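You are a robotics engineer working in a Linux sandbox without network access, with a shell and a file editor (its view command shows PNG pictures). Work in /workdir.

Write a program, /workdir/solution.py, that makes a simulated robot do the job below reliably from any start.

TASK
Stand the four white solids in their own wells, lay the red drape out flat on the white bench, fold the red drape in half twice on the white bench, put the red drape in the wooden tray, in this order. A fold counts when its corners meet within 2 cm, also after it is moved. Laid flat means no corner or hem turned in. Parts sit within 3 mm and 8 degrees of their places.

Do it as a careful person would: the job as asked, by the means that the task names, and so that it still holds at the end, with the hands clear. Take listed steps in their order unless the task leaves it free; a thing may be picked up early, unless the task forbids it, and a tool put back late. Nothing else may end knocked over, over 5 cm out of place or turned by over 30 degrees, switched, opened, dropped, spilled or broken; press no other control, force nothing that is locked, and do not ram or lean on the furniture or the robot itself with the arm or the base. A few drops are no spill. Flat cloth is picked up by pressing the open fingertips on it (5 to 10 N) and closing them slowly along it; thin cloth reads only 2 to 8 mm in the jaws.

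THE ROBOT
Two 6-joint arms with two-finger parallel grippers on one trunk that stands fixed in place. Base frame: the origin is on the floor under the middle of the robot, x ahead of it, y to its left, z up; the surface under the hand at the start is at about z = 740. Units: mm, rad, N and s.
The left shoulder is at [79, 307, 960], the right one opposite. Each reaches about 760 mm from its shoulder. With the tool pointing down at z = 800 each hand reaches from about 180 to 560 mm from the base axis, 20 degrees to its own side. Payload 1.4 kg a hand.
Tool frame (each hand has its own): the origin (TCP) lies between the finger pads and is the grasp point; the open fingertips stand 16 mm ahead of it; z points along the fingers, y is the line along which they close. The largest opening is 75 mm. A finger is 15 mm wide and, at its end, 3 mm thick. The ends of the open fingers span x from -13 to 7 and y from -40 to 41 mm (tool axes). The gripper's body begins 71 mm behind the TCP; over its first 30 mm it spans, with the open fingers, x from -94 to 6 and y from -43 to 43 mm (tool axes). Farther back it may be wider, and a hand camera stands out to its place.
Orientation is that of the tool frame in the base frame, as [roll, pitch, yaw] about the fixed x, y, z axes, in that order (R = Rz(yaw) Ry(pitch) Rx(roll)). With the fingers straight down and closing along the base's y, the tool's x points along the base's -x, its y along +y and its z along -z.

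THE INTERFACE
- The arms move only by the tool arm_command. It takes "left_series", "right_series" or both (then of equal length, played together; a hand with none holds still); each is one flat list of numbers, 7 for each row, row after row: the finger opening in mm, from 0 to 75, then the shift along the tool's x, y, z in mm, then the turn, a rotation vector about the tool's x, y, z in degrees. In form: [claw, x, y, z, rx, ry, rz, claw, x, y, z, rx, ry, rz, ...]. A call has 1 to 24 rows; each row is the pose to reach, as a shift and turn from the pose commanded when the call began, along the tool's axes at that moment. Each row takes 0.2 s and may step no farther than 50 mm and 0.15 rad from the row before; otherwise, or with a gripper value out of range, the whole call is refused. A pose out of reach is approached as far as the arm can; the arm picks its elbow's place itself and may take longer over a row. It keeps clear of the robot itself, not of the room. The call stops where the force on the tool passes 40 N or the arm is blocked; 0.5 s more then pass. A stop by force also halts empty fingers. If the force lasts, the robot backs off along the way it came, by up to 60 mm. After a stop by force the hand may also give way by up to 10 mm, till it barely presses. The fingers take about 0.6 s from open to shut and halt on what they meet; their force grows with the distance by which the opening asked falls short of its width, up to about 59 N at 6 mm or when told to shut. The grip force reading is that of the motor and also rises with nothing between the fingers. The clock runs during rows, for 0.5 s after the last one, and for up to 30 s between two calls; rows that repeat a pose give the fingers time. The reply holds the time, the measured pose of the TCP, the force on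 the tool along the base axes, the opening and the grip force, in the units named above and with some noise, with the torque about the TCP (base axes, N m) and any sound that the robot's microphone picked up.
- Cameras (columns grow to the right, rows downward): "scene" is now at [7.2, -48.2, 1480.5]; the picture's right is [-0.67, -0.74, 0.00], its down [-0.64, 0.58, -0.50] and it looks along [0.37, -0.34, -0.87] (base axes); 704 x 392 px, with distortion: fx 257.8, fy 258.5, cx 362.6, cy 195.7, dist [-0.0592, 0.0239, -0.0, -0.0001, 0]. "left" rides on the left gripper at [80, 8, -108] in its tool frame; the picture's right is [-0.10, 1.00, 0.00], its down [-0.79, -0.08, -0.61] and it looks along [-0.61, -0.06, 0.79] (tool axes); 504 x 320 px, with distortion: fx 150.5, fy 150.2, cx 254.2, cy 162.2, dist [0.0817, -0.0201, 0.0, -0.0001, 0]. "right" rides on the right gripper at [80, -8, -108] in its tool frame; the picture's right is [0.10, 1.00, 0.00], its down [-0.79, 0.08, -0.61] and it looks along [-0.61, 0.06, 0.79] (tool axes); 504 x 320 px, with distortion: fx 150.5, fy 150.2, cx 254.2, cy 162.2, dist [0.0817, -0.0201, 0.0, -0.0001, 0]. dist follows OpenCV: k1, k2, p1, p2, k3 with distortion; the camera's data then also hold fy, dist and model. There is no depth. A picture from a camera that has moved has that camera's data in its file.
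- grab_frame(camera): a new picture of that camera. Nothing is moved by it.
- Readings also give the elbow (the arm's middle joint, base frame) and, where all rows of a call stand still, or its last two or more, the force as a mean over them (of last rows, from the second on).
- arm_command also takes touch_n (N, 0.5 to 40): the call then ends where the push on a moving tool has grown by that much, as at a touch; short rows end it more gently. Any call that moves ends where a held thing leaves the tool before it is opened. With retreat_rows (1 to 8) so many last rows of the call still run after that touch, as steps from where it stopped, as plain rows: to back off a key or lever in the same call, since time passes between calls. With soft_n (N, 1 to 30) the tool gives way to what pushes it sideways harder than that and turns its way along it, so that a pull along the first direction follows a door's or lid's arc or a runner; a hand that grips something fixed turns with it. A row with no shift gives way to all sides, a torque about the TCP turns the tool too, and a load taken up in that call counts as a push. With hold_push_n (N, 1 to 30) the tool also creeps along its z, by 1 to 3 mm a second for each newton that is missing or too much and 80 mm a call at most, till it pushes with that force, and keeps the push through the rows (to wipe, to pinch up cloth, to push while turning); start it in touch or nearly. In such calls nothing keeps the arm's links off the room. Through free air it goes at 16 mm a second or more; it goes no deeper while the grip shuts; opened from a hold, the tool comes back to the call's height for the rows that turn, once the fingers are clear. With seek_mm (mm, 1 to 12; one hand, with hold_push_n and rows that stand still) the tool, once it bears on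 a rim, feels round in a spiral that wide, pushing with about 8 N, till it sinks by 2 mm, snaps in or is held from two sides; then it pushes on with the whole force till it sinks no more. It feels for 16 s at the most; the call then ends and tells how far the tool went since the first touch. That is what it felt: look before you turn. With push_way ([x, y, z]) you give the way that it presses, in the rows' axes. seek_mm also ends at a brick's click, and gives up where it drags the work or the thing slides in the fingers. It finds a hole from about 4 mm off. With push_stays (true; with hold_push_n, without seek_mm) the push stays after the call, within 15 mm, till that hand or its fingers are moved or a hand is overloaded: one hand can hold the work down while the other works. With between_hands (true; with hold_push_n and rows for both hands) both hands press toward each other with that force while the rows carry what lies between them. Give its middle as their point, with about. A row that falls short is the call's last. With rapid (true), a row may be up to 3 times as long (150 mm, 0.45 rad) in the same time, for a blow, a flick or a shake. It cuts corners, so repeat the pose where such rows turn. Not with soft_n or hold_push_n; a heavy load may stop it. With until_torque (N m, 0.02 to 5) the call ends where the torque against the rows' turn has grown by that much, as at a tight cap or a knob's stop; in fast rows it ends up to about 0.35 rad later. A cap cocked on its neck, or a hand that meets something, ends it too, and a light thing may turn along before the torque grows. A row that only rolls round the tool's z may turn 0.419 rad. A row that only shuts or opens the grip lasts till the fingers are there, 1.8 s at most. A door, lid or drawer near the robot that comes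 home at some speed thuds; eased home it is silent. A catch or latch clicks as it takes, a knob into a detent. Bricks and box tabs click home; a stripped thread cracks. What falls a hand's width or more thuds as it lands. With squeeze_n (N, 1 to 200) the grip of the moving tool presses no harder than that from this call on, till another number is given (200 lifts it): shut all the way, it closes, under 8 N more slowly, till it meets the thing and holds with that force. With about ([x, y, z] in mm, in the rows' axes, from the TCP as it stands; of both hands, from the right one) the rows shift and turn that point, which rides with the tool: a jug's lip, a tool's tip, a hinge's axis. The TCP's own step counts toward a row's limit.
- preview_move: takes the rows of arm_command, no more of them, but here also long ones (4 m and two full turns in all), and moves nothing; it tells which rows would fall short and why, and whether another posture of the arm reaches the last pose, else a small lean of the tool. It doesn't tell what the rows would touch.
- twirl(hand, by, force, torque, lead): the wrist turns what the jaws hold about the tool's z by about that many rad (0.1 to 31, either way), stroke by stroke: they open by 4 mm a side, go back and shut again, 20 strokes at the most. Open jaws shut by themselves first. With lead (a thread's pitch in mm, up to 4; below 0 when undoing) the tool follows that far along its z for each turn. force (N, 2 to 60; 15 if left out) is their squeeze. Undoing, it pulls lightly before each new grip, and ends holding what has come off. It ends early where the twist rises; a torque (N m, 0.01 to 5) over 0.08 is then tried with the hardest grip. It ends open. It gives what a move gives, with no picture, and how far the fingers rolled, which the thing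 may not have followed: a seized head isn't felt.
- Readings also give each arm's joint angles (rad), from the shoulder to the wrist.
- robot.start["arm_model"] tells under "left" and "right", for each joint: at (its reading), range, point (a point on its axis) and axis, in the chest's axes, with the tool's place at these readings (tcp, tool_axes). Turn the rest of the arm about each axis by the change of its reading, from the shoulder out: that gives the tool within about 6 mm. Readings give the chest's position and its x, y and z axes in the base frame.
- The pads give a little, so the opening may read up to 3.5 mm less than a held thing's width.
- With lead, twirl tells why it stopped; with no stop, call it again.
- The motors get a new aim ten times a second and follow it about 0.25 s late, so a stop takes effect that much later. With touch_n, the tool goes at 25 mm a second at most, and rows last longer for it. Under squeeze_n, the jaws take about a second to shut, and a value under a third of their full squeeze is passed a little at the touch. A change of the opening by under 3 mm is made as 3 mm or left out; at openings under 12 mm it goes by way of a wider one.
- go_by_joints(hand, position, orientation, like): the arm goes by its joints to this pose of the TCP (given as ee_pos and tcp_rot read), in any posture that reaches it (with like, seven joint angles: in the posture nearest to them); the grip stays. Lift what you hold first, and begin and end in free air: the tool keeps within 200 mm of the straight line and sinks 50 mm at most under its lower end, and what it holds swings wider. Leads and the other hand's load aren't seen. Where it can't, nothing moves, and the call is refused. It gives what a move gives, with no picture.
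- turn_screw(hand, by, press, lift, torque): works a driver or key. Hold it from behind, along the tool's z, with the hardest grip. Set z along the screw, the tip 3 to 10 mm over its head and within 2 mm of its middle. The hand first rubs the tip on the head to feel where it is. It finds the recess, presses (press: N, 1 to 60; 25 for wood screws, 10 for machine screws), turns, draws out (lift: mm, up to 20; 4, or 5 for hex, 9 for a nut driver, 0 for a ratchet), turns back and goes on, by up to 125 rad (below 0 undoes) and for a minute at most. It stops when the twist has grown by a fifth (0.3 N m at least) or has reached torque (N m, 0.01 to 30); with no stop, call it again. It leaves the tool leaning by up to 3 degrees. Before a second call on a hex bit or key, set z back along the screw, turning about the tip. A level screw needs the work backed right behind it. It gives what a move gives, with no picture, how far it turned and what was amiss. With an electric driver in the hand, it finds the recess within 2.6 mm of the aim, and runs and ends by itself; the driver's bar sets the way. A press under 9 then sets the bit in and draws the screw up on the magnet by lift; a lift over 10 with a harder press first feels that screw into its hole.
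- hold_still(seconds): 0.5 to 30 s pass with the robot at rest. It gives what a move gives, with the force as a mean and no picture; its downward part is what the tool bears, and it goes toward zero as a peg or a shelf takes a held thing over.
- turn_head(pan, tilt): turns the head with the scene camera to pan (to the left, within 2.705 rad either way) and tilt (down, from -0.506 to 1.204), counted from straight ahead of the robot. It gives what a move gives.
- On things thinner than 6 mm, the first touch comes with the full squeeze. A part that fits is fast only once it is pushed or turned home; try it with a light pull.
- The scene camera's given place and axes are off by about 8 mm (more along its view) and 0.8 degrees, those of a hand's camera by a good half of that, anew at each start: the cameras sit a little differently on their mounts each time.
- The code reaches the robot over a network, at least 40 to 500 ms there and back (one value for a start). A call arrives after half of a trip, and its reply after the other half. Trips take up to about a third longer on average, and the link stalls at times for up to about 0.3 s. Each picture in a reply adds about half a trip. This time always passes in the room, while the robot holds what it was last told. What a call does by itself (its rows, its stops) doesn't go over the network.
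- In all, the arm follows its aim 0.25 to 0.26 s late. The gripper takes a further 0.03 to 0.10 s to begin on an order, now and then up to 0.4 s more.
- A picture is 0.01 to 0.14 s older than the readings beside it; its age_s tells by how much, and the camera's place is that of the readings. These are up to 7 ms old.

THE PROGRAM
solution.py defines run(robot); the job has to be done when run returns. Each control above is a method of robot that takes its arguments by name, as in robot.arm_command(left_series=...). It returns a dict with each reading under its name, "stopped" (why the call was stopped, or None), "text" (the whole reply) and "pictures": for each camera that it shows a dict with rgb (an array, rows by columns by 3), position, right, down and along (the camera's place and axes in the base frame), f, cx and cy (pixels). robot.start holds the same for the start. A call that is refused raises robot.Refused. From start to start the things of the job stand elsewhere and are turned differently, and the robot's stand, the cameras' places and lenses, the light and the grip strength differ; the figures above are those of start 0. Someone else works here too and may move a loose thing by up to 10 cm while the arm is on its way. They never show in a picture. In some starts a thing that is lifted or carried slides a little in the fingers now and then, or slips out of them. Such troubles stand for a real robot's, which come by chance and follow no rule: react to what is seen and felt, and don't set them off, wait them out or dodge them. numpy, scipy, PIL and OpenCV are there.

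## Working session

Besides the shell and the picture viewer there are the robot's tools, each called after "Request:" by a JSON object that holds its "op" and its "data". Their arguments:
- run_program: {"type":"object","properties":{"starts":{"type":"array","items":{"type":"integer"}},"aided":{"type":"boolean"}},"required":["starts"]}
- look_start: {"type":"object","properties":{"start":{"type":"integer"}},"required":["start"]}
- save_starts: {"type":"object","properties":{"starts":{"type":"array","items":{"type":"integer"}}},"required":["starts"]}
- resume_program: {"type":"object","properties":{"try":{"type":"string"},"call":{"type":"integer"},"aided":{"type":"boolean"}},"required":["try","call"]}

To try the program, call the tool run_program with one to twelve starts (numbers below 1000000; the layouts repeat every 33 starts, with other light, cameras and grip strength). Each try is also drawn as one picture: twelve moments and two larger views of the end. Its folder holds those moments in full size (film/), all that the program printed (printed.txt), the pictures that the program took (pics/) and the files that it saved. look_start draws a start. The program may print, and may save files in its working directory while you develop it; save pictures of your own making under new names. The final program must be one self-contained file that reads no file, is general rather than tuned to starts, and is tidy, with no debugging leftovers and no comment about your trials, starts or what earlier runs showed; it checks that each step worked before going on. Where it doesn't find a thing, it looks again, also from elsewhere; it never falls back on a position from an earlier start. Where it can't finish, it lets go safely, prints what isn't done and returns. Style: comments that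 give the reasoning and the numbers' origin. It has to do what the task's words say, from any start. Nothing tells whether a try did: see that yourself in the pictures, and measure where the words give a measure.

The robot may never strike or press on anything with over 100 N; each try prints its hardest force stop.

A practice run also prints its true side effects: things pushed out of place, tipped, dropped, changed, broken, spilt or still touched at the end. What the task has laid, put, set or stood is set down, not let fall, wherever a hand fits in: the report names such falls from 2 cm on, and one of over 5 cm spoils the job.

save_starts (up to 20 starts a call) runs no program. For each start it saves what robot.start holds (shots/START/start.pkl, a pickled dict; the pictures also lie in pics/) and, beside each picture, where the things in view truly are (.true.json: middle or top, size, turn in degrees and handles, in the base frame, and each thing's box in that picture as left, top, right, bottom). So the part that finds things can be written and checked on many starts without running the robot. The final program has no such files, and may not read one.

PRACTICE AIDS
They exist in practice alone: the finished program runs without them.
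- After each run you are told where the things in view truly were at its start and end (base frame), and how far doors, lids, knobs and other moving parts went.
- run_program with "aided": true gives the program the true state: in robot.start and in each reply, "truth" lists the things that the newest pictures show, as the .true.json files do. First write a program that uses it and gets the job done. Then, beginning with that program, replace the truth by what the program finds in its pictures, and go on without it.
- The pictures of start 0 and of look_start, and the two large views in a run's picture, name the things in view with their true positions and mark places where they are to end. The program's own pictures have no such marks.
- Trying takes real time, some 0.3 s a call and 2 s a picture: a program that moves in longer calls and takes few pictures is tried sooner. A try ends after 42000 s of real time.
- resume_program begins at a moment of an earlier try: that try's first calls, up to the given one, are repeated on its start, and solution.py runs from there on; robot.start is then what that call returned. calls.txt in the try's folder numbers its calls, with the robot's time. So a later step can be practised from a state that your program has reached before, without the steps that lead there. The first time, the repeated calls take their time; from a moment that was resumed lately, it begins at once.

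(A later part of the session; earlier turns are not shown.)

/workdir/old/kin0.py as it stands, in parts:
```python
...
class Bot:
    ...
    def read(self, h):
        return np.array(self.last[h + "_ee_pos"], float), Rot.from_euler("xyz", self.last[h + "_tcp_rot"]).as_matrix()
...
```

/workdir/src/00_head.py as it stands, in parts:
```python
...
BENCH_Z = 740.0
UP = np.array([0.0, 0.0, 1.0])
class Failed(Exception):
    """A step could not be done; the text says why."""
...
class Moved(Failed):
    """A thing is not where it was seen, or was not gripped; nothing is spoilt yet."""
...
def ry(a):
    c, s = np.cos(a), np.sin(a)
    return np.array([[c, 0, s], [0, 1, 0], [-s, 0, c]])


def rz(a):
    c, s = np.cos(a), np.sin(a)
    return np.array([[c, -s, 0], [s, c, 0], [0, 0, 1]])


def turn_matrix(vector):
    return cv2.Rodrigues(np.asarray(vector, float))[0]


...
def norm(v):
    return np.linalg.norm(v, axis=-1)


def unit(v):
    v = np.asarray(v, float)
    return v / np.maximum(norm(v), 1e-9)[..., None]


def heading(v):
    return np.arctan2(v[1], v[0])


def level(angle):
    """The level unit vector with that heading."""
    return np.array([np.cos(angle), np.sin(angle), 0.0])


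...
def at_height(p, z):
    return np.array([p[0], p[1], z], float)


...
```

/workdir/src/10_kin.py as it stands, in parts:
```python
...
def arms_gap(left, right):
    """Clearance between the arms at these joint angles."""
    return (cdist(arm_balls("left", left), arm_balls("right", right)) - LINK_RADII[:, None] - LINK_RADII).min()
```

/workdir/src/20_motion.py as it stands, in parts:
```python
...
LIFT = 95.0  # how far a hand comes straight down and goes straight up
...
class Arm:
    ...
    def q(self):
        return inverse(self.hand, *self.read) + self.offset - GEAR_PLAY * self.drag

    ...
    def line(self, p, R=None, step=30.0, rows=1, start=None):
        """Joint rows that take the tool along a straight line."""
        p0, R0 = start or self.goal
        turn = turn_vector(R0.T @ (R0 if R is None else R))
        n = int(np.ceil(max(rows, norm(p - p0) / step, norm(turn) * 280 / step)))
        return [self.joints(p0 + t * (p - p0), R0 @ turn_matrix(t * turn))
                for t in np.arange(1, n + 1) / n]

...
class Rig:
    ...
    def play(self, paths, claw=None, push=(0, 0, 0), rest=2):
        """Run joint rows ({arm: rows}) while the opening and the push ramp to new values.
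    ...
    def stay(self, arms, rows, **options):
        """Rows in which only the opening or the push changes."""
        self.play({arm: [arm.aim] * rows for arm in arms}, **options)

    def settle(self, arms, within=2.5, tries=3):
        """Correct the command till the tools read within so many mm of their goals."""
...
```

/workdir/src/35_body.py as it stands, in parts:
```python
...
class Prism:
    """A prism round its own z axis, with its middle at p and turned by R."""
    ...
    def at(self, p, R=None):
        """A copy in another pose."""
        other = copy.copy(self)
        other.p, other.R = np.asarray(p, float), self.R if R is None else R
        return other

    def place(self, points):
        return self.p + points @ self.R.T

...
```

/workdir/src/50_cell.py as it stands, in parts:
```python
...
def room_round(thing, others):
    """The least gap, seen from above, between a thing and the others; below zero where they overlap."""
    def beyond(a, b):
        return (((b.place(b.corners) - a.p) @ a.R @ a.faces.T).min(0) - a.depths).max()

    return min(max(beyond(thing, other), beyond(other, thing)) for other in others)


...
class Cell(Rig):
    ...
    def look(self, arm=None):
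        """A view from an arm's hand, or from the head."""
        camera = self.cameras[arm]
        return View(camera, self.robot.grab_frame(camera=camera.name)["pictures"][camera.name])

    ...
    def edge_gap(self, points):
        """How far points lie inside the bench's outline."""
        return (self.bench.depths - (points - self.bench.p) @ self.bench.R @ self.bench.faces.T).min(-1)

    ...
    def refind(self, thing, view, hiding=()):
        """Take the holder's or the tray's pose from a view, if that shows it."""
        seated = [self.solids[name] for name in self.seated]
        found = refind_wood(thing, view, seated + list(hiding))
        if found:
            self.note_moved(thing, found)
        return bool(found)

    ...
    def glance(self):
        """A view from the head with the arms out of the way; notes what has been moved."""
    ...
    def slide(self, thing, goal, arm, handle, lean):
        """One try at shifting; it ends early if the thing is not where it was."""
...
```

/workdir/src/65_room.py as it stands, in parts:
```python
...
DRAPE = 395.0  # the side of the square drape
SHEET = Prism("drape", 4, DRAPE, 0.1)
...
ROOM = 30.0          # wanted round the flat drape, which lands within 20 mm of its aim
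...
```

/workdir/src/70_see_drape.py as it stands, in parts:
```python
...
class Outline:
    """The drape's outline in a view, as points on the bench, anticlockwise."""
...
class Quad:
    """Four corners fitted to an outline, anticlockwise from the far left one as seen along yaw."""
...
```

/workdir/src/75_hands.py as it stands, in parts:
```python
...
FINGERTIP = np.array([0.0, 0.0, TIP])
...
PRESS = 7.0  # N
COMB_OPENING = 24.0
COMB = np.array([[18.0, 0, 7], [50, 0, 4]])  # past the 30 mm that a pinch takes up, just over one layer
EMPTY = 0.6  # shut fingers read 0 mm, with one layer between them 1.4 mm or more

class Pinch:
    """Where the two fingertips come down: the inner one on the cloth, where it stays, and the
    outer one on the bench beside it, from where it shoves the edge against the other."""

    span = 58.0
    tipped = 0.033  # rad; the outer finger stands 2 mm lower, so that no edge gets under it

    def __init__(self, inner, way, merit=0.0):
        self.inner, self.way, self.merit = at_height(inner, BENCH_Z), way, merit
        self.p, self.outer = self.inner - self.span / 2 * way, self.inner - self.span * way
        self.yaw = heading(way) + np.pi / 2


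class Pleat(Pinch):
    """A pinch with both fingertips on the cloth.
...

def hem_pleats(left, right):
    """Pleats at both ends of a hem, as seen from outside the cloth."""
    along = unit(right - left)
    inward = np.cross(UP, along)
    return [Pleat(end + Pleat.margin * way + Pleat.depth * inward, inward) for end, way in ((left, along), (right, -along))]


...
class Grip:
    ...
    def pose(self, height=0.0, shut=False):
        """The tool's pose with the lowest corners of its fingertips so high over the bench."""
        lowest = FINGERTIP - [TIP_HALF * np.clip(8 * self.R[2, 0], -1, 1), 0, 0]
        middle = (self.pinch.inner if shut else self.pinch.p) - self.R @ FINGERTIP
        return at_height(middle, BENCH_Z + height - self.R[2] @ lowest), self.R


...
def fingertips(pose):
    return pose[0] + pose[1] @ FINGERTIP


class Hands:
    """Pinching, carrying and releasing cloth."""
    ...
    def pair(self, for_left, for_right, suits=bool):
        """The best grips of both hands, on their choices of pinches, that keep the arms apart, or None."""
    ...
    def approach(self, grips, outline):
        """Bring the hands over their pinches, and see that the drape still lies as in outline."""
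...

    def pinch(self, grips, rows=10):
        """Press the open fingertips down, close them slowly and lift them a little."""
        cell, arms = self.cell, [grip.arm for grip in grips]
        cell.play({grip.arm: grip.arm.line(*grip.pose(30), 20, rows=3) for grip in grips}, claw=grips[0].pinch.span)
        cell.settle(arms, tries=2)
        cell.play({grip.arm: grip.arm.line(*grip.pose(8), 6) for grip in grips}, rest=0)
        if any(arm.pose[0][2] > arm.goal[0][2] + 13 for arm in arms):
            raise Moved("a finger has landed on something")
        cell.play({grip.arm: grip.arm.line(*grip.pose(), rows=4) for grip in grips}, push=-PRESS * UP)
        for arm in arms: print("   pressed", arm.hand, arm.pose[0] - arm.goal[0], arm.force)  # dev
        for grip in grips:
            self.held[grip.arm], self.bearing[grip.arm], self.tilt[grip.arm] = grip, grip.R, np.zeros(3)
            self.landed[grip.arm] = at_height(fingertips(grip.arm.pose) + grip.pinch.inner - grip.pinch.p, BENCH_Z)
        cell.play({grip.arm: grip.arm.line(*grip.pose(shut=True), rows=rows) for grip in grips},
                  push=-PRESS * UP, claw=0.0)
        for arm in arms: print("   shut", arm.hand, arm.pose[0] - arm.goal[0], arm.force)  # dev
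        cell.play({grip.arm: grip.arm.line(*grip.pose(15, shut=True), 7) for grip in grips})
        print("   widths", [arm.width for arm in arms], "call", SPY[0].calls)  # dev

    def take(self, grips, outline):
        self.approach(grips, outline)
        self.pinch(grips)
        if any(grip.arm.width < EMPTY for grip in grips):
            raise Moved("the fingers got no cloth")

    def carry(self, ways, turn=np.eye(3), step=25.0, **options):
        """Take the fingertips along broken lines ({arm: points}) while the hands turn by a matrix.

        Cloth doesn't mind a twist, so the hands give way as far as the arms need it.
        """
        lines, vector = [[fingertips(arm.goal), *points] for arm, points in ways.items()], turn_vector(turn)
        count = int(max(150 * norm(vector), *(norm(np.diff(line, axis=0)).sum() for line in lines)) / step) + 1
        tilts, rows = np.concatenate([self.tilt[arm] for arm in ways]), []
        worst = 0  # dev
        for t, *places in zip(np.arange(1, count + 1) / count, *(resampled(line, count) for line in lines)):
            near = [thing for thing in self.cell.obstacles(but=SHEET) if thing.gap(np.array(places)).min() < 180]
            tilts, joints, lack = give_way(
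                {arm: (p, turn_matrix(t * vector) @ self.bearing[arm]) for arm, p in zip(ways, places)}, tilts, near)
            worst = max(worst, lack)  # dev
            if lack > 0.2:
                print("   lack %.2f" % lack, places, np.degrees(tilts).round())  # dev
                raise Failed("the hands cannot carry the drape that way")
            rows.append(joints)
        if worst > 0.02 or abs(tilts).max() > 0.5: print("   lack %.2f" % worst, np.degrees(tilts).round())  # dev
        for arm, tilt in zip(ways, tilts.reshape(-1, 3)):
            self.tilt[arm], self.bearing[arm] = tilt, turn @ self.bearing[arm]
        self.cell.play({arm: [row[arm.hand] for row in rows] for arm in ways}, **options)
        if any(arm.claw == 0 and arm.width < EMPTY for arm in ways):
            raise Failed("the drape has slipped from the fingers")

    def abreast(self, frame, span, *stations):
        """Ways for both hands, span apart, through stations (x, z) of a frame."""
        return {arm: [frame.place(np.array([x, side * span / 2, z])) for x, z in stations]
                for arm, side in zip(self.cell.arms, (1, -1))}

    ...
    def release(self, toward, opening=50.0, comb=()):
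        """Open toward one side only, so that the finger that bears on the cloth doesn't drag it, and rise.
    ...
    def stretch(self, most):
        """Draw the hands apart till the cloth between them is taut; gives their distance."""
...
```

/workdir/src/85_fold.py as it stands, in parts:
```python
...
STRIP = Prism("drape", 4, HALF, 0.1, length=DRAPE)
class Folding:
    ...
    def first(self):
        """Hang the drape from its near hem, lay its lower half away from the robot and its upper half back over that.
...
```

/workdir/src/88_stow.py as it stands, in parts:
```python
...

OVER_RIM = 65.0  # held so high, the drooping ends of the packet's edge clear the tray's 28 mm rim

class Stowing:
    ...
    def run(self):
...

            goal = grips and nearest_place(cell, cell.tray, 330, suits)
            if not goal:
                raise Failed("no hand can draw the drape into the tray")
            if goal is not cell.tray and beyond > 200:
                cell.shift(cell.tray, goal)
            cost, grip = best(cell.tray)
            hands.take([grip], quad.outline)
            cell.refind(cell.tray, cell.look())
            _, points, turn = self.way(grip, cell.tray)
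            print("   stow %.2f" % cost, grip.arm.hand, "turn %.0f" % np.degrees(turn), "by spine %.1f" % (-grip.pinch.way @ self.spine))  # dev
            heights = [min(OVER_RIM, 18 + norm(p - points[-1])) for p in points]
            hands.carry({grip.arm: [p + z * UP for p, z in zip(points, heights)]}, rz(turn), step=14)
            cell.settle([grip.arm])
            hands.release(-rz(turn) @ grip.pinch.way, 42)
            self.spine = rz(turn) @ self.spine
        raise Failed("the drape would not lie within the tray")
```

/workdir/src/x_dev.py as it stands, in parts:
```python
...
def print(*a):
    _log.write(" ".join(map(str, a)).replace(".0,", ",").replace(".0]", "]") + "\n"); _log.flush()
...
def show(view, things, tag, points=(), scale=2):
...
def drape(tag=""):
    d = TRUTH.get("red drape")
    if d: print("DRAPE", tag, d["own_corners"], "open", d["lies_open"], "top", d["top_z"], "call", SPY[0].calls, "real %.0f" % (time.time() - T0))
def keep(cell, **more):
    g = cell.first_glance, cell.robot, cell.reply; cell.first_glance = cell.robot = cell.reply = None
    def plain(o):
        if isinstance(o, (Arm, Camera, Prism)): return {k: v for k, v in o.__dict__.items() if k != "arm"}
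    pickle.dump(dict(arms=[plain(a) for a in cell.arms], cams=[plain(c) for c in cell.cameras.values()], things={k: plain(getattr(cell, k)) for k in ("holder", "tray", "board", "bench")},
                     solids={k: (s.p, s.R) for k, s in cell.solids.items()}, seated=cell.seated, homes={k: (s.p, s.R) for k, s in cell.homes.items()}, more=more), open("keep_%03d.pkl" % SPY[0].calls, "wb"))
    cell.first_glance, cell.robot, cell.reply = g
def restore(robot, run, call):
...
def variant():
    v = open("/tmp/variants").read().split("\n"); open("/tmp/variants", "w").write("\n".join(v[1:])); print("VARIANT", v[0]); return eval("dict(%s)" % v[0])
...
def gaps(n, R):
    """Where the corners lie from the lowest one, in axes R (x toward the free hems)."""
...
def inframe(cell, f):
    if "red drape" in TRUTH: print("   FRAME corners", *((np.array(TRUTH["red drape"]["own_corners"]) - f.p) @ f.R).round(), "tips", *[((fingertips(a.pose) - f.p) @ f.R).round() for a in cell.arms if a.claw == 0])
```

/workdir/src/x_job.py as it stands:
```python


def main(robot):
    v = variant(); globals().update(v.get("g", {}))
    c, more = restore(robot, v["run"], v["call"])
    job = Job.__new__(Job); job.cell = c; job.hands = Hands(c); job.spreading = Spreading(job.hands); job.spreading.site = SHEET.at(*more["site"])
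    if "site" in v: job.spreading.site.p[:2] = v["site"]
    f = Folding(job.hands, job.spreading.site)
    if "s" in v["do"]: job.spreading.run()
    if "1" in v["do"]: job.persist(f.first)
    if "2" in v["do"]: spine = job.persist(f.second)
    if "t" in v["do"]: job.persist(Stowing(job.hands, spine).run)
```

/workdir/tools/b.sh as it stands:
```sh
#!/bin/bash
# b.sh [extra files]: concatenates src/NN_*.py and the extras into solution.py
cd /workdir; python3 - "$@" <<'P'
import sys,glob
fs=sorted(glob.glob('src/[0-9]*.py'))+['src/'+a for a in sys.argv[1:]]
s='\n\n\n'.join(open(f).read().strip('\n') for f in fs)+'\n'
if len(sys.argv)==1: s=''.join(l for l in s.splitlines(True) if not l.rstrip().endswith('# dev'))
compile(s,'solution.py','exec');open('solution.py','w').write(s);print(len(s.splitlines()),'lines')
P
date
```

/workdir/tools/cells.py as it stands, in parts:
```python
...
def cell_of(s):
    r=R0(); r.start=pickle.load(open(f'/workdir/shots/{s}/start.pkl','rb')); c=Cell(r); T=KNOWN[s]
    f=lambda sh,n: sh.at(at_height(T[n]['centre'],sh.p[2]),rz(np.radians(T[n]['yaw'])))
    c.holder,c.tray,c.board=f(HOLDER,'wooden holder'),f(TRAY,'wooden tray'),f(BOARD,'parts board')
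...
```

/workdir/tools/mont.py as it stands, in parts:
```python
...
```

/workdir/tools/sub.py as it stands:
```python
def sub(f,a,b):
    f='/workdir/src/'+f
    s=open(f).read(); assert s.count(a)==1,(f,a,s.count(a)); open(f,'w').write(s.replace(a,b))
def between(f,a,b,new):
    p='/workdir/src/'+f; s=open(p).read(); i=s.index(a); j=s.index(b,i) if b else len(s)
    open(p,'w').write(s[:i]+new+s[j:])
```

Request:
{"op": "resume_program", "data": {"try": "067_start102", "call": 307, "aided": true}}

```text
start 102: the program ran to its end; ended at 731 s after 113 calls; force stops 0; side effects: none; picture: runs/073_start102/film.png
truly, at the start (base frame, mm): wooden holder middle [518.0, 488.0, 752.0], turned 123.0 degrees; white cube middle [228.0, 381.0, 770.0], turned -77.0 degrees; white cylinder middle [336.0, 376.0, 783.0], turned 109.0 degrees; white six-sided prism middle [278.0, 503.0, 779.0], turned -68.0 degrees; white ball middle [209.0, 463.0, 774.0], turned -77.0 degrees; red drape middle [380.0, 122.0, 759.0], its own corners [[412.0, 154.0, 741.0], [303.0, 226.0, 741.0], [370.0, 54.0, 741.0], [491.0, 42.0, 741.0]], 25% lying open; white bench top [496.0, 140.0, 740.0], turned 90.0 degrees; drape tray top [343.0, -281.0, 745.0], turned -92.0 degrees; parts board middle [257.0, 431.0, 747.0], turned -77.0 degrees; wooden tray middle [343.0, -281.0, 754.0], turned -92.0 degrees
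truly, at the end (base frame, mm): wooden holder middle [516.0, 488.0, 752.0], turned 123.0 degrees; white cube middle [567.0, 478.0, 770.0], turned -57.0 degrees; white cylinder middle [505.0, 435.0, 783.0], turned 170.0 degrees; white six-sided prism middle [462.0, 500.0, 779.0], turned -57.0 degrees; white ball middle [527.0, 541.0, 781.0], turned -62.0 degrees; red drape middle [341.0, -301.0, 751.0], its own corners [[284.0, -207.0, 747.0], [233.0, -207.0, 746.0], [219.0, -237.0, 746.0], [390.0, -263.0, 747.0]], 25% lying open; white bench top [496.0, 140.0, 740.0], turned 90.0 degrees; drape tray top [346.0, -297.0, 745.0], turned -92.0 degrees; parts board middle [265.0, 431.0, 747.0], turned -77.0 degrees
```

```bash
cd /workdir; grep -v "refind\|pressed\|shut \|lack 0.0" runs/073_start102/log.txt | cut -c1-220
```

```text
VARIANT run="067_start102",call=307,site=(430,100),do="s12t"
DRAPE spread [[387, 324, 741], [615, 287, 741], [551, -37, 745], [345, -67, 741]] open 0.67 top 766.0 call 309 real 2
   quad [494.5 119.6] len [227.8 393.4 295.6 375.6] blunt [2.2 3.6 1.6 9.6] waves [ 5.1  6.4 11.1 22.4] area 0.675
  pair 1.055 1.00 [([385, 328], 0.9, '0'), ([343, -66], 0.93, '3')]
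   agreement 1.00 left [470.6 302.7] [84.  0.] 0.41
   agreement 1.00 right [432.2 -59.2] [84.  0.] 0.42
   widths [1.9, 2] call 320
   stretch 415 381
   set [-7.8  0.8  1.3] [-3.5 -1.7  0.5] [0. 0.]
   opened [7.5 1.2 2.5] [ 3.2 -0.5  1.5]
DRAPE spread [[232, 293, 741], [611, 295, 744], [615, -85, 741], [229, -99, 741]] open 0.95 top 749.0 call 337 real 168
   quad [421.5 101.1] len [392.8 388.9 388.1 376.1] blunt [7.2 3.9 1.6 4.6] waves [3.8 3.1 9.6 6.3] area 0.961
   quad [421.3 101.1] len [392.3 389.2 387.7 375.7] blunt [6.6 3.9 1.8 4.2] waves [3.4 3.1 9.5 5.8] area 0.962
   agreement 0.99 left [311.9 275.3] [-89.   0.] 0.41
   agreement 1.00 right [317.  -81.9] [91.  0.] 0.43
   widths [2, 2] call 350
   strip [360. 110.] 0 0.0
   stretch 405 372
DRAPE mid [[474, 309, 819], [259, 302, 741], [262, -78, 742], [473, -90, 813]] open 0.58 top 863.0 call 357 real 250
FOLD1 hem [258.9 110. ] -179.6 span 371.9
   FRAME corners [-217. -197.   79.] [  -2. -192.    1.] [ -2. 188.   2.] [-213.  202.   73.] tips [-220. -180.   93.] [-214.  190.   91.]
   set [-3.9 -1.6  1.8] [-0.9  1.6  1.5] [0. 0.]
   opened [10.1 -1.5  3.3] [4.7 2.  1. ]
   quad [322.  113.9] len [202.7 365.3 197.2 402.3] blunt [1.  1.1 2.7 2.5] waves [12.5 10.2  5.2  6.2] area 0.496
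DRAPE once [[264, 304, 741], [202, 288, 741], [244, -78, 747], [339, -76, 742]] open 0.5 top 772.0 call 367 real 295
   FRAME corners [  -7. -194.    1.] [  56. -178.    1.] [ 16. 188.   7.] [-79. 187.   2.] tips
GAPS1 [95.  1.  5.] [-62. -16.   0.] worst 95
   quad [321.8 113.8] len [202.5 365.7 197.  402.2] blunt [0.8 1.3 2.1 2.6] waves [12.9 10.4  5.   6.3] area 0.496
   plan 1.43 gap 32 [-55.  -0.   0.] [-5.  0.]
   agreement 1.00 left [277.9 -43.6] [ 0. -5.] 0.42
   widths [2.2] call 379
   widths [2] call 388
   insets2 [[36, 27], [155, 22]]
DRAPE got2 [[274, 296, 741], [211, 285, 741], [256, -26, 762], [336, -60, 766]] open 0.45 top 779.0 call 388 real 394
     tips [278.4 -42.1 759. ] [401.7 -48.3 754.2] [2.2, 2]
DRAPE drawn [[296, 132, 741], [232, 125, 741], [261, -161, 850], [340, -187, 860]] open 0.4 top 870.0 call 390 real 408
FOLD2 corner [435.3 138. ] 1.9
   FRAME corners [13. 45.  3.] [  0. 102.   2.] [-9. 76. 18.] [-40. -71.   2.] tips [-28.  65.  23.] [-22. -59.  21.]
   quad [345.7  66.4] len [211.  182.2 200.9 200.6] blunt [20.7  3.5  2.8  2. ] waves [17.2  1.6  4.2  4. ] area 0.245
DRAPE twice [[288, 145, 741], [230, 131, 741], [229, 117, 744], [404, 113, 742]] open 0.25 top 775.0 call 401 real 475
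   FRAME corners [13. 46.  1.] [  2. 104.   1.] [-12. 106.   4.] [-24. -69.   2.] tips
GAPS2 [-12.  59.   0.] [ -37. -115.    1.] [-26.  60.   3.] worst 175 xy 175
   quad [345.8  66.5] len [201.3 211.7 181.6 202.2] blunt [ 2.2 21.6  4.2  3.8] waves [ 5.3 16.8  2.2  4.3] area 0.245
DRAPE stow [[288, 145, 741], [230, 131, 741], [229, 117, 744], [404, 113, 742]] open 0.25 top 775.0 call 402 real 476
GAPS3 [-12.  59.   0.] [ -37. -115.    1.] [-26.  60.   3.] worst 175 xy 175
   beyond 496
   agreement 0.99 right [356.5   5.7] [13.  0.] 0.73
   widths [3.1] call 412
   stow -0.48 right turn -15 by spine 1.0
   quad [ 338.4 -303.9] len [188.6 212.  207.3 190.5] blunt [ 2.5  6.  10.5  5.4] waves [2.9 2.6 9.8 3.3] area 0.257
DRAPE stow [[284, -207, 747], [233, -207, 746], [219, -237, 746], [390, -263, 747]] open 0.25 top 778.0 call 420 real 585
GAPS3 [-32.   7.   0.] [ 11. -50.   1.] [ -21. -165.    1.] worst 173 xy 173
   beyond 125
real 585
```

```bash
cd /workdir
cat > src/x_run.py <<'E'


def main(robot):
    v = variant()
    c, more = restore(robot, v["run"], v["call"]); h = Hands(c); site = SHEET.at(*more["site"])
    o = Outline(c.glance()); q = Quad(o, site.yaw); d = v["d"]
    ends = q.middles[[0, 2]]; along = unit(ends[::-1] - ends); way = np.cross(UP, along[0])
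    grips = h.pair(*([Pleat(p + 16 * a + (36 + v.get("off", 0)) * way, way)] for p, a in zip(ends, along)))
    f = site.at(at_height(q.p, BENCH_Z), rz(heading(way))); inframe(c, f)
    h.take(grips, o); show(c.look(), [], "got"); inframe(c, f)
    span = norm(fingertips(c.left.pose) - fingertips(c.right.pose))
    strip = STRIP.at([v["x"], site.p[1], BENCH_Z], site.R); H = 162
    h.carry(h.abreast(f, span, (36, 100)), rest=0)
    h.carry(h.abreast(strip, span, (-110 * d, H + 35)), rz(-f.yaw), step=20)
    span = h.stretch(DRAPE + 10); c.stay(c.arms, 4)
    show(c.look(), [], "hang"); inframe(c, strip); show(c.look(c.left), [], "hanghand")
    h.carry(h.abreast(strip, span, (-70 * d, H - 10), (55 * d, 45), (85 * d, v.get("z", 20))), ry(d * np.radians(v["tilt"])), step=v.get("step", 16))
    show(c.look(), [], "laid"); inframe(c, strip); show(c.look(c.left), [], "hand")
    h.release(d * strip.R[:, 0], 24, np.array([[20 * d, 0, 12], [45 * d, 0, 12]]))
    show(c.look(c.left), [], "after")
    o = Outline(c.glance()); show(o.view, [], "once"); keep(c, site=(site.p, site.R)); Quad(o, site.yaw); inframe(c, strip); drape(); gaps(1, strip.R * -d * [1, 1, -d])
E
tools/b.sh x_dev.py x_run.py; cat > /tmp/variants <<'E'
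run="073_start102",call=337,d=-1,x=420,tilt=45
run="073_start102",call=337,d=1,x=365,tilt=15
E
```

```text
2745 lines
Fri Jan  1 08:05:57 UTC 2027
```

Request:
{"op": "resume_program", "data": {"try": "073_start102", "call": 337, "aided": true}}

```text
start 102: the program ran to its end; ended at 613 s after 29 calls; force stops 0; side effects: none; picture: runs/074_start102/film.png
truly, at the start (base frame, mm): wooden holder middle [518.0, 488.0, 752.0], turned 123.0 degrees; white cube middle [228.0, 381.0, 770.0], turned -77.0 degrees; white cylinder middle [336.0, 376.0, 783.0], turned 109.0 degrees; white six-sided prism middle [278.0, 503.0, 779.0], turned -68.0 degrees; white ball middle [209.0, 463.0, 774.0], turned -77.0 degrees; red drape middle [380.0, 122.0, 759.0], its own corners [[412.0, 154.0, 741.0], [303.0, 226.0, 741.0], [370.0, 54.0, 741.0], [491.0, 42.0, 741.0]], 25% lying open; white bench top [496.0, 140.0, 740.0], turned 90.0 degrees; drape tray top [343.0, -281.0, 745.0], turned -92.0 degrees; parts board middle [257.0, 431.0, 747.0], turned -77.0 degrees; wooden tray middle [343.0, -281.0, 754.0], turned -92.0 degrees
truly, at the end (base frame, mm): wooden holder middle [516.0, 488.0, 752.0], turned 123.0 degrees; white cube middle [567.0, 478.0, 770.0], turned -57.0 degrees; white cylinder middle [505.0, 435.0, 783.0], turned 170.0 degrees; white six-sided prism middle [462.0, 500.0, 779.0], turned -57.0 degrees; white ball middle [527.0, 541.0, 781.0], turned -62.0 degrees; red drape middle [404.0, 92.0, 742.0], its own corners [[502.0, 282.0, 742.0], [497.0, 290.0, 745.0], [494.0, -95.0, 741.0], [485.0, -107.0, 741.0]], 49% lying open; white bench top [496.0, 140.0, 740.0], turned 90.0 degrees; drape tray top [346.0, -297.0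, 745.0], turned -92.0 degrees; parts board middle [265.0, 431.0, 747.0], turned -77.0 degrees
```

Request:
{"op": "resume_program", "data": {"try": "073_start102", "call": 337, "aided": true}}

```text
start 102: the program ran to its end; ended at 614 s after 29 calls; force stops 0; side effects: none; picture: runs/075_start102/film.png
truly, at the start (base frame, mm): wooden holder middle [518.0, 488.0, 752.0], turned 123.0 degrees; white cube middle [228.0, 381.0, 770.0], turned -77.0 degrees; white cylinder middle [336.0, 376.0, 783.0], turned 109.0 degrees; white six-sided prism middle [278.0, 503.0, 779.0], turned -68.0 degrees; white ball middle [209.0, 463.0, 774.0], turned -77.0 degrees; red drape middle [380.0, 122.0, 759.0], its own corners [[412.0, 154.0, 741.0], [303.0, 226.0, 741.0], [370.0, 54.0, 741.0], [491.0, 42.0, 741.0]], 25% lying open; white bench top [496.0, 140.0, 740.0], turned 90.0 degrees; drape tray top [343.0, -281.0, 745.0], turned -92.0 degrees; parts board middle [257.0, 431.0, 747.0], turned -77.0 degrees; wooden tray middle [343.0, -281.0, 754.0], turned -92.0 degrees
truly, at the end (base frame, mm): wooden holder middle [516.0, 488.0, 752.0], turned 123.0 degrees; white cube middle [567.0, 478.0, 770.0], turned -57.0 degrees; white cylinder middle [505.0, 435.0, 783.0], turned 170.0 degrees; white six-sided prism middle [462.0, 500.0, 779.0], turned -57.0 degrees; white ball middle [527.0, 541.0, 781.0], turned -62.0 degrees; red drape middle [396.0, 80.0, 742.0], its own corners [[278.0, 263.0, 741.0], [294.0, 274.0, 741.0], [331.0, -114.0, 741.0], [325.0, -129.0, 741.0]], 50% lying open; white bench top [496.0, 140.0, 740.0], turned 90.0 degrees; drape tray top [346.0, -297.0, 745.0], turned -92.0 degrees; parts board middle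 [265.0, 431.0, 747.0], turned -77.0 degrees
```

```bash
cd /workdir; grep -hv "refind\|shut \|lack 0.0\|agreem" runs/07[45]_start102/log.txt | cut -c1-200; python3 tools/top.py 4 380 240 runs/07[45]_start102/dbg_*_once.pkl
```

```text
VARIANT run="073_start102",call=337,d=-1,x=420,tilt=45
   quad [421.5 101.2] len [393.3 388.8 387.5 375.8] blunt [7.  3.9 2.  3.8] waves [3.4 2.7 9.9 6.6] area 0.962
   FRAME corners [-188.  193.    1.] [191. 192.   4.] [ 192. -188.    1.] [-194. -199.    1.] tips
   pressed left [-4.5  0.5  0.6] [-1.4  0.5 12.5]
   pressed right [-1.1 -3.   0.2] [-0.3  0.3 12.7]
   widths [11.2, 2] call 350
   FRAME corners [-139.  183.    1.] [187. 191.   5.] [ 187. -189.    1.] [-122. -211.    1.] tips [ 37. 175.  17.] [  39. -178.   15.]
   stretch 378 363
   FRAME corners [108. 179.  13.] [116. 189.  28.] [ 113. -195.   32.] [  99. -190.   32.] tips [105. 181. 193.] [ 112. -182.  197.]
   FRAME corners [ 81. 182.   2.] [ 76. 190.   6.] [  74. -198.    1.] [  66. -209.    1.] tips [-91. 179.  17.] [ -91. -179.   12.]
   quad [401.8  94.7] len [195.  398.5 191.8 396.6] blunt [ 6.   3.1  7.7 11. ] waves [3.8 9.4 2.  3.3] area 0.478
   FRAME corners [ 82. 182.   2.] [ 77. 190.   5.] [  74. -195.    1.] [  65. -207.    1.] tips
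DRAPE  [[502, 282, 742], [497, 290, 745], [494, -95, 741], [485, -107, 741]] open 0.49 top 757.0 call 366 real 227
GAPS1 [-5.  8.  3.] [ -9. -12.   0.] worst 15
real 227
VARIANT run="073_start102",call=337,d=1,x=365,tilt=15
   quad [421.4 101.3] len [392.7 388.5 387.9 375.6] blunt [6.4 3.9 1.3 4.4] waves [ 3.2  3.2 10.1  5.9] area 0.961
   FRAME corners [-188.  193.    1.] [191. 192.   4.] [ 192. -188.    1.] [-194. -199.    1.] tips
   pressed left [-6.3  0.9  0.5] [-0.6  0.4 13. ]
   pressed right [-1.2 -2.5  0.4] [-1.2  1.1 11.9]
   widths [2.4, 2] call 350
   FRAME corners [-138.  184.    1.] [189. 192.   5.] [ 189. -187.    1.] [-122. -209.    1.] tips [ 35. 175.  16.] [  38. -179.   15.]
   stretch 378 363
   FRAME corners [-110.  181.   18.] [-101.  195.   33.] [ -96. -190.   38.] [-128. -196.   39.] tips [-111.  184.  197.] [-102. -179.  198.]
   FRAME corners [-86. 181.   1.] [-68. 191.   1.] [ -62. -198.    1.] [ -72. -211.    1.] tips [ 84. 178.  19.] [  87. -182.   17.]
   quad [392.7  81.6] len [204.9 403.3 176.  395.7] blunt [ 1.8 10.2  2.1  2. ] waves [ 3.1  4.   0.9 14.6] area 0.506
   FRAME corners [-87. 163.   1.] [-71. 174.   1.] [ -34. -214.    1.] [ -40. -229.    1.] tips
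DRAPE  [[278, 263, 741], [294, 274, 741], [331, -114, 741], [325, -129, 741]] open 0.5 top 765.0 call 366 real 115
GAPS1 [ -6. -15.   0.] [-16. -11.   0.] worst 19
real 115
```

View /workdir/v/a.png

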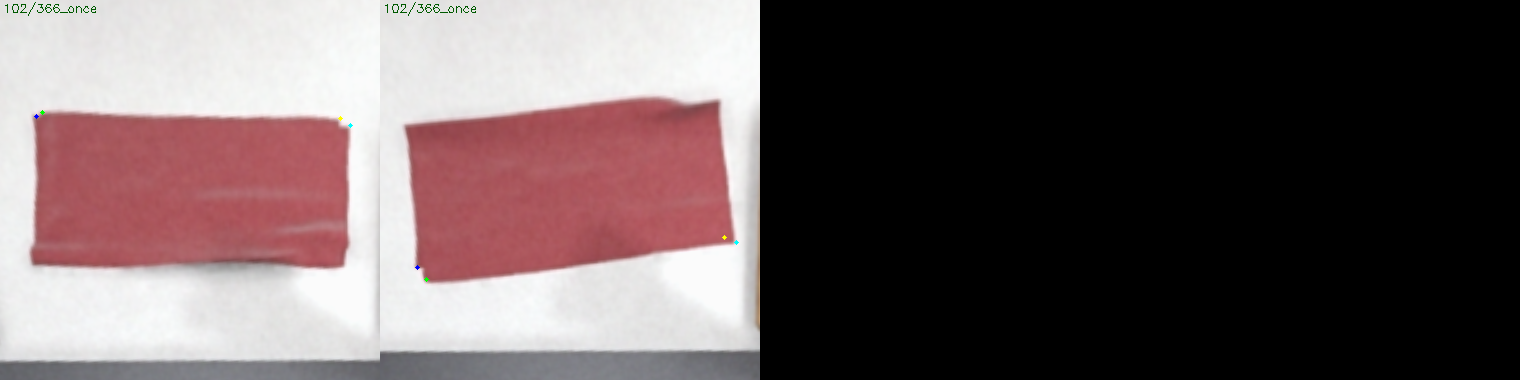

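```bash
cd /workdir
cd runs; python3 ../tools/mont.py ../v/b.png 3 0.45 074_start102/dbg_*hanghand.jpg 074_start102/dbg_*_hand.jpg 074_start102/dbg_*after.jpg 075_start102/dbg_*hanghand.jpg 075_start102/dbg_*_hand.jpg 075_start102/dbg_*after.jpg
```

```text
(no output)
```

View /workdir/v/b.png

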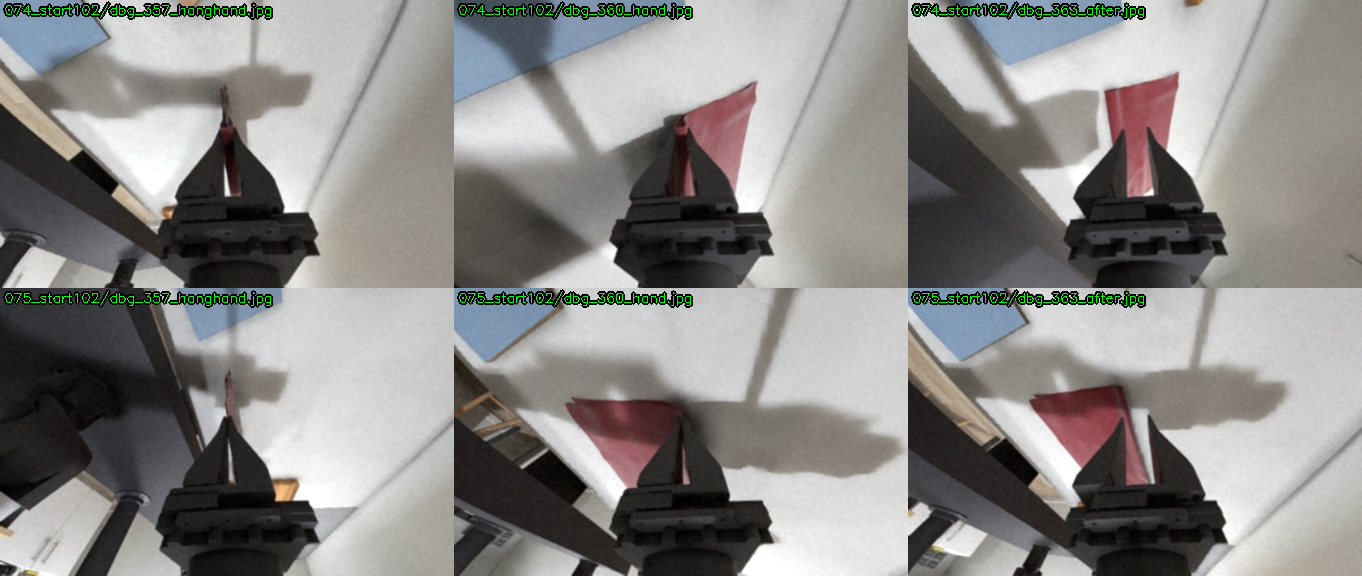

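```bash
cd /workdir; cat > /tmp/m.py <<'E'
exec(open('/workdir/tools/cells.py').read())
c=cell_of(3); c.tray=c.tray.at([300,-900,754]); c.holder=c.holder.at([300,900,754]); c.board=c.board.at([300,900,744]); c.solids={}
h=Hands(c)
for y in (0,-100,-200,-280):
  for x in (350,420,480):
    out=[]
    for th in (-90,-60,-30,0,30,45,60,75,90):
        R=rz(np.radians(th)); way=R[:,0]; p=np.array([x,y,740.])
        L,Rr=(h.grips(a,[Pleat(p+s*80*R[:,1]+36*way,way)]) for a,s in zip(c.arms,(1,-1)))
        best=max(((arms_gap(a.q,b.q),a,b) for a in L[::2] for b in Rr[::2]),key=first,default=None)
        out.append("%4d(%3d,%3d)"%(best[0],np.degrees(abs(best[1].lean)),np.degrees(abs(best[2].lean))) if best else "      -      ")
    print("%4d %4d"%(y,x),*out)
E
echo "          -90 -60 -30 0 30 45 60 75 90 (left hand nearer for +)"; timeout 550 python3 /tmp/m.py
```

```text
          -90 -60 -30 0 30 45 60 75 90 (left hand nearer for +)
   0  350  -38(  5, 14)  -18( 10,  0)  150( 45, 40)  151( 45, 45)  150( 40, 45)   35( 10, 35)  -18(  0, 10)  -31( 10, 10)  -38( 14,  5)
   0  420  -13( 20, 14)   62(  0, 45)  150( 45, 40)  145( 40, 40)  150( 40, 45)   79( 40, 14)   62( 45,  0)   -3( 25, 29)  -13( 14, 20)
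   0  480   15( 35, 45)   25( 14, 45)       -        151( 45, 45)       -         15( 45, 35)   25( 45, 14)   15( 45, 35)   15( 45, 35)
-100  350  -36( 45, 25)  -36( 45, 25)  147( 45, 40)  147( 40, 45)  150( 40, 45)  -13(  5, 14)  -18(  0, 10)  -28( 10, 14)  -22( 10, 10)
-100  420  -54( 40, 25)       -        127( 29, 45)  150( 45, 45)  143( 40, 40)   88( 40, 20)   48( 40,  5)    0( 25, 25)   11( 25, 20)
-100  480       -             -             -        147( 40, 45)   78( 35, 20)   51( 40,  0)   14( 40, 35)   20( 45, 29)   17( 40, 29)
-200  350       -             -        150( 40, 45)  150( 45, 45)  130( 40, 35)   14( 10, 29)       -             -             -      
-200  420       -             -             -        150( 45, 45)  116( 40, 29)   36( 40,  0)   25( 35,  0)    3( 25,  0)   11( 25, 20)
-200  480       -             -             -        147( 40, 45)   69( 40, 10)   26( 40,  5)   18( 40, 10)   14( 40, 35)   30( 35, 25)
-280  350       -             -             -        143( 40, 40)  128( 45, 35)       -             -             -             -      
-280  420       -             -             -        150( 45, 45)  100( 45, 20)   76( 45, 14)   36( 40,  0)       -             -      
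-280  480       -             -             -             -         59( 45,  5)   37( 45,  5)   34( 45,  5)       -             -      
```

```bash
cd /workdir; cp src/85_fold.py old/85_fold_ulay_turnover.py; cat > src/85_fold.py <<'E'
# --------------------------------------------------------- folding the drape

HALF = DRAPE / 2
FOLD_HANG = HALF - 35  # how much of each half hangs from a pleat in the middle
LOWER_HALF_LAGS = 6.0  # the half that lands first keeps about so much slack
FOLD_TILT = np.radians(45)
STRIP = Prism("drape", 4, HALF, 0.1, length=DRAPE)
TURNED_STRIP = Prism("drape", 4, DRAPE, 0.1, length=HALF)
PACKET = Prism("drape", 4, HALF, 0.1)


class MiddlePleat(Pleat):
    """A pleat that both fingers gather alike, so that its ridge forms midway."""

    drift = 0.0


def middle_pleats(left, right):
    """Pleats at both ends of the line on which the drape is to be folded."""
    along = unit(right - left)
    away = np.cross(UP, along)
    return [MiddlePleat(end + Pleat.margin * way + (Pleat.span + LOWER_HALF_LAGS) / 2 * away, away)
            for end, way in ((left, along), (right, -along))]


def side_middles(sheet):
    return sheet.p + np.outer((1, -1), sheet.depths[0] * sheet.R[:, 1])


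class Folding:
    """The third step: two folds.

    Each time, both hands pleat the middle line and lift it. The halves fall together by their
    weight, and are drawn onto the bench as one. The corners are never touched, so they stay flat.
    """

    def __init__(self, hands, site):
        self.cell, self.hands, self.site = hands.cell, hands, site

    def quad(self, yaw):
        return Quad(Outline(self.cell.glance()), yaw)

    def crowding(self, sheet):
        """A cost for the room that a sheet lacks."""
        cell = self.cell
        lacks = [ROOM - room_round(sheet, [cell.holder, cell.tray]), ROOM / 2 - room_round(sheet, [cell.board]),
                 ROOM - cell.edge_gap(sheet.place(sheet.corners)).min(), 205 - sheet.place(sheet.corners)[:, 0].min()]
        return np.square(np.maximum(lacks, 0) / 8).sum()

    def halve(self, quad, goal):
        """Fold the near half of a quad under the far one; goal's x axis points from the fold to the free edge."""
        cell, hands = self.cell, self.hands
        grips = hands.pair(*zip(middle_pleats(*quad.middles[::2])))
        if not grips:
            raise Failed("the middle of the drape is out of reach")
        f = goal.at(at_height(quad.p, BENCH_Z), rz(heading(grips[0].pinch.way))); inframe(cell, f)  # dev
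        hands.take(grips, quad.outline)
        show(cell.look(), [], "got"); inframe(cell, f)  # dev
        span = norm(fingertips(cell.left.goal) - fingertips(cell.right.goal))
        hands.carry({arm: [fingertips(arm.goal) + 120 * UP] for arm in cell.arms}, step=16, rest=0)
        hands.carry(hands.abreast(goal, span, (115, FOLD_HANG + 35)), rz(goal.yaw - heading(grips[0].pinch.way)), step=20)
        span = hands.stretch(span + 30)
        cell.stay(cell.arms, 3)
        show(cell.look(), [], "hang"); inframe(cell, goal)  # dev
        hands.carry(hands.abreast(goal, span, (78, FOLD_HANG - 10), (-40, 45), (-70, 20)),
                    turn_matrix(-FOLD_TILT * goal.R[:, 1]), step=16)
        hands.release(-goal.R[:, 0], 24, np.outer((-20, -45), goal.R[:, 0]) + 12 * UP)
        quad = self.quad(goal.yaw)
        show(quad.outline.view, [], "folded"); drape("folded"); inframe(cell, goal); gaps(1 + int(span < HALF), goal.R); keep(cell, site=(self.site.p, self.site.R), yaw=goal.yaw)  # dev
        return quad

    def first(self):
        strips = [STRIP.at([x, self.site.p[1] + y, BENCH_Z], self.site.R)
                  for x, y in itertools.product(range(410, 451, 10), range(-100, 101, 10))]
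        self.halve(self.quad(self.site.yaw), min(strips, key=lambda strip: (
            self.crowding(strip) + (strip.p[1] / 200) ** 2 + (strip.p[0] - 420) ** 2 / 900)))

    def turned_places(self, quad):
        """Where both hands get at the middle of the once folded drape side by side, the best first."""
        def cost(sheet):
            halfway = sheet.at((sheet.p + quad.p) / 2, rz((sheet.yaw + heading(quad.out[0])) / 2))
            return (self.crowding(sheet) + self.crowding(halfway) + (norm(sheet.p - quad.p) / 80) ** 2
                    + ((sheet.yaw - 0.55) / 0.25) ** 2)

        places = [TURNED_STRIP.at([x, quad.p[1] + y, BENCH_Z], rz(np.radians(yaw))) for x, y, yaw in itertools.product(
            range(380, 461, 20), range(-120, 121, 20), range(0, 46, 5))]
        for sheet in sorted(places, key=cost)[:60]:
            # It comes to lie a little off its aim.
            if all(self.hands.pair(*zip(middle_pleats(*side_middles(sheet.at(sheet.p + shift, rz(sheet.yaw + 0.1))))))
                   for shift in ([12, -12, 0], [12, 12, 0])):
                yield sheet

    def second(self):
        quad = self.quad(self.site.yaw)
        goal = next(self.turned_places(quad), None)
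        if not goal:
            raise Failed("there is no room for the second fold")
        print("   turned", goal.p[:2], round(np.degrees(goal.yaw)), "%.1f" % self.crowding(goal))  # dev
        self.hands.slide(quad, goal)
        quad = self.quad(goal.yaw)
        show(quad.outline.view, [], "turned"); drape("turned"); gaps(1, goal.R @ rz(-np.pi / 2)); keep(self.cell, site=(self.site.p, self.site.R), yaw=goal.yaw)  # dev
        return self.finish(quad, goal.yaw)

    def finish(self, quad, yaw):
        self.halve(quad, PACKET.at(at_height(quad.p + 50 * level(yaw), BENCH_Z), rz(yaw)))
        return -level(yaw)
E
cat > /tmp/e.py <<'E'
exec(open('/workdir/tools/sub.py').read())
f='75_hands.py'
sub(f,"so that no edge gets under it\n","so that no edge gets under it\n    drift = 0.5     # the share of the span by which the hand moves as it shuts\n")
sub(f,"(self.pinch.inner if shut else self.pinch.p) - self.R @ FINGERTIP","self.pinch.p + shut * self.pinch.drift * self.pinch.span * self.pinch.way - self.R @ FINGERTIP")
sub(f,"def hem_pleats(",'''class Dab(Pinch):
    """Shut fingertips that only press on the cloth."""

    span, tipped = 0.0, 0.0


def hem_pleats(''')
between(f,"    def pinch(self,","        for arm in arms: print(\"   pressed\"",'''    def press(self, grips, force):
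        """Set the fingertips down and press them on."""
        cell, arms = self.cell, [grip.arm for grip in grips]
        cell.play({grip.arm: grip.arm.line(*grip.pose(30), 20, rows=3) for grip in grips}, claw=grips[0].pinch.span)
        cell.settle(arms, tries=2)
        cell.play({grip.arm: grip.arm.line(*grip.pose(8), 6) for grip in grips}, rest=0)
        if any(arm.pose[0][2] > arm.goal[0][2] + 13 for arm in arms):
            raise Moved("a finger has landed on something")
        cell.play({grip.arm: grip.arm.line(*grip.pose(), rows=4) for grip in grips}, push=-force * UP)

    def pinch(self, grips, rows=10):
        """Press the open fingertips down, close them slowly and lift them a little."""
        cell, arms = self.cell, [grip.arm for grip in grips]
        self.press(grips, PRESS)
''')
sub(f,"if any(arm.claw == 0 and arm.width < EMPTY for arm in ways):","if any(arm.claw == 0 and arm.width < EMPTY for arm in self.held):")
sub(f,"    def abreast(self,",'''    def slide(self, quad, goal):
        """Press on both ends of the folded drape and turn it on the bench, till its left end lies along goal's x."""
        cell, reach, yaw = self.cell, 125.0, heading(quad.middles[0] - quad.middles[2])
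        grips = self.pair(*([Dab(quad.p + side * reach * level(yaw), level(way)) for way in np.arange(4) * np.pi / 4]
                            for side in (1, -1)))
        if not grips:
            raise Failed("the hands cannot both reach the folded drape")
        self.approach(grips, quad.outline)
        self.press(grips, 2)
        for grip in grips:
            self.bearing[grip.arm], self.tilt[grip.arm] = grip.R, np.zeros(3)
        # The hands part a little, lest they push up a ridge.
        self.carry({arm: [at_height(quad.p + t * (goal.p - quad.p), BENCH_Z + 2)
                          + side * (reach + 4 * t) * level(yaw + t * (goal.yaw - yaw)) for t in np.linspace(0, 1, 9)[1:]]
                    for arm, side in zip(cell.arms, (1, -1))}, rz(goal.yaw - yaw), step=12, push=-2 * UP)
        print("   slid", *[(arm.pose[0] - arm.goal[0], arm.force) for arm in cell.arms])  # dev
        self.carry({arm: [fingertips(arm.goal) + LIFT * UP] for arm in cell.arms}, step=15)

    def abreast(self,''')
sub(f,"COMB_OPENING = 24.0\nCOMB = np.array([[18.0, 0, 7], [50, 0, 4]])  # past the 30 mm that a pinch takes up, just over one layer\n","")
f='88_stow.py'
sub(f,"OVER_RIM = 65.0 ","EDGE_BITE = 34.0  # from the packet's edge to the inner finger\nOVER_RIM = 65.0 ")
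sub(f,"            cell.refind(cell.tray, cell.look())\n","            cell.refind(cell.tray, cell.look())\n            gaps(3, rz(heading(-self.spine)))  # dev\n")
sub(f,"            cell.settle([grip.arm])\n","            cell.settle([grip.arm])\n            cell.look(); gaps(3, rz(turn + heading(-self.spine)))  # dev\n")
E
python3 /tmp/e.py; cp src/x_job.py src/x_run.py; tools/b.sh x_dev.py x_run.py; echo 'run="073_start102",call=337,do="12t"' > /tmp/variants
```

```text
2757 lines
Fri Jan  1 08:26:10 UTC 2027
```

Request:
{"op": "resume_program", "data": {"try": "073_start102", "call": 337, "aided": true}}

```text
start 102: the program ran to its end; ended at 845 s after 143 calls; force stops 0; side effects: none; picture: runs/076_start102/film.png
truly, at the start (base frame, mm): wooden holder middle [518.0, 488.0, 752.0], turned 123.0 degrees; white cube middle [228.0, 381.0, 770.0], turned -77.0 degrees; white cylinder middle [336.0, 376.0, 783.0], turned 109.0 degrees; white six-sided prism middle [278.0, 503.0, 779.0], turned -68.0 degrees; white ball middle [209.0, 463.0, 774.0], turned -77.0 degrees; red drape middle [380.0, 122.0, 759.0], its own corners [[412.0, 154.0, 741.0], [303.0, 226.0, 741.0], [370.0, 54.0, 741.0], [491.0, 42.0, 741.0]], 25% lying open; white bench top [496.0, 140.0, 740.0], turned 90.0 degrees; drape tray top [343.0, -281.0, 745.0], turned -92.0 degrees; parts board middle [257.0, 431.0, 747.0], turned -77.0 degrees; wooden tray middle [343.0, -281.0, 754.0], turned -92.0 degrees
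truly, at the end (base frame, mm): wooden holder middle [516.0, 488.0, 752.0], turned 123.0 degrees; white cube middle [567.0, 478.0, 770.0], turned -57.0 degrees; white cylinder middle [505.0, 435.0, 783.0], turned 170.0 degrees; white six-sided prism middle [462.0, 500.0, 779.0], turned -57.0 degrees; white ball middle [527.0, 541.0, 781.0], turned -62.0 degrees; red drape middle [318.0, -261.0, 755.0], its own corners [[390.0, -357.0, 764.0], [357.0, -333.0, 747.0], [466.0, -234.0, 746.0], [484.0, -223.0, 746.0]], 30% lying open; white bench top [496.0, 140.0, 740.0], turned 90.0 degrees; drape tray top [346.0, -297.0, 745.0], turned -92.0 degrees; wooden tray middle [346.0, -297.0, 754.0], turned -92.0 degrees; parts board middle [265.0, 431.0, 747.0], turned -77.0 degrees
```

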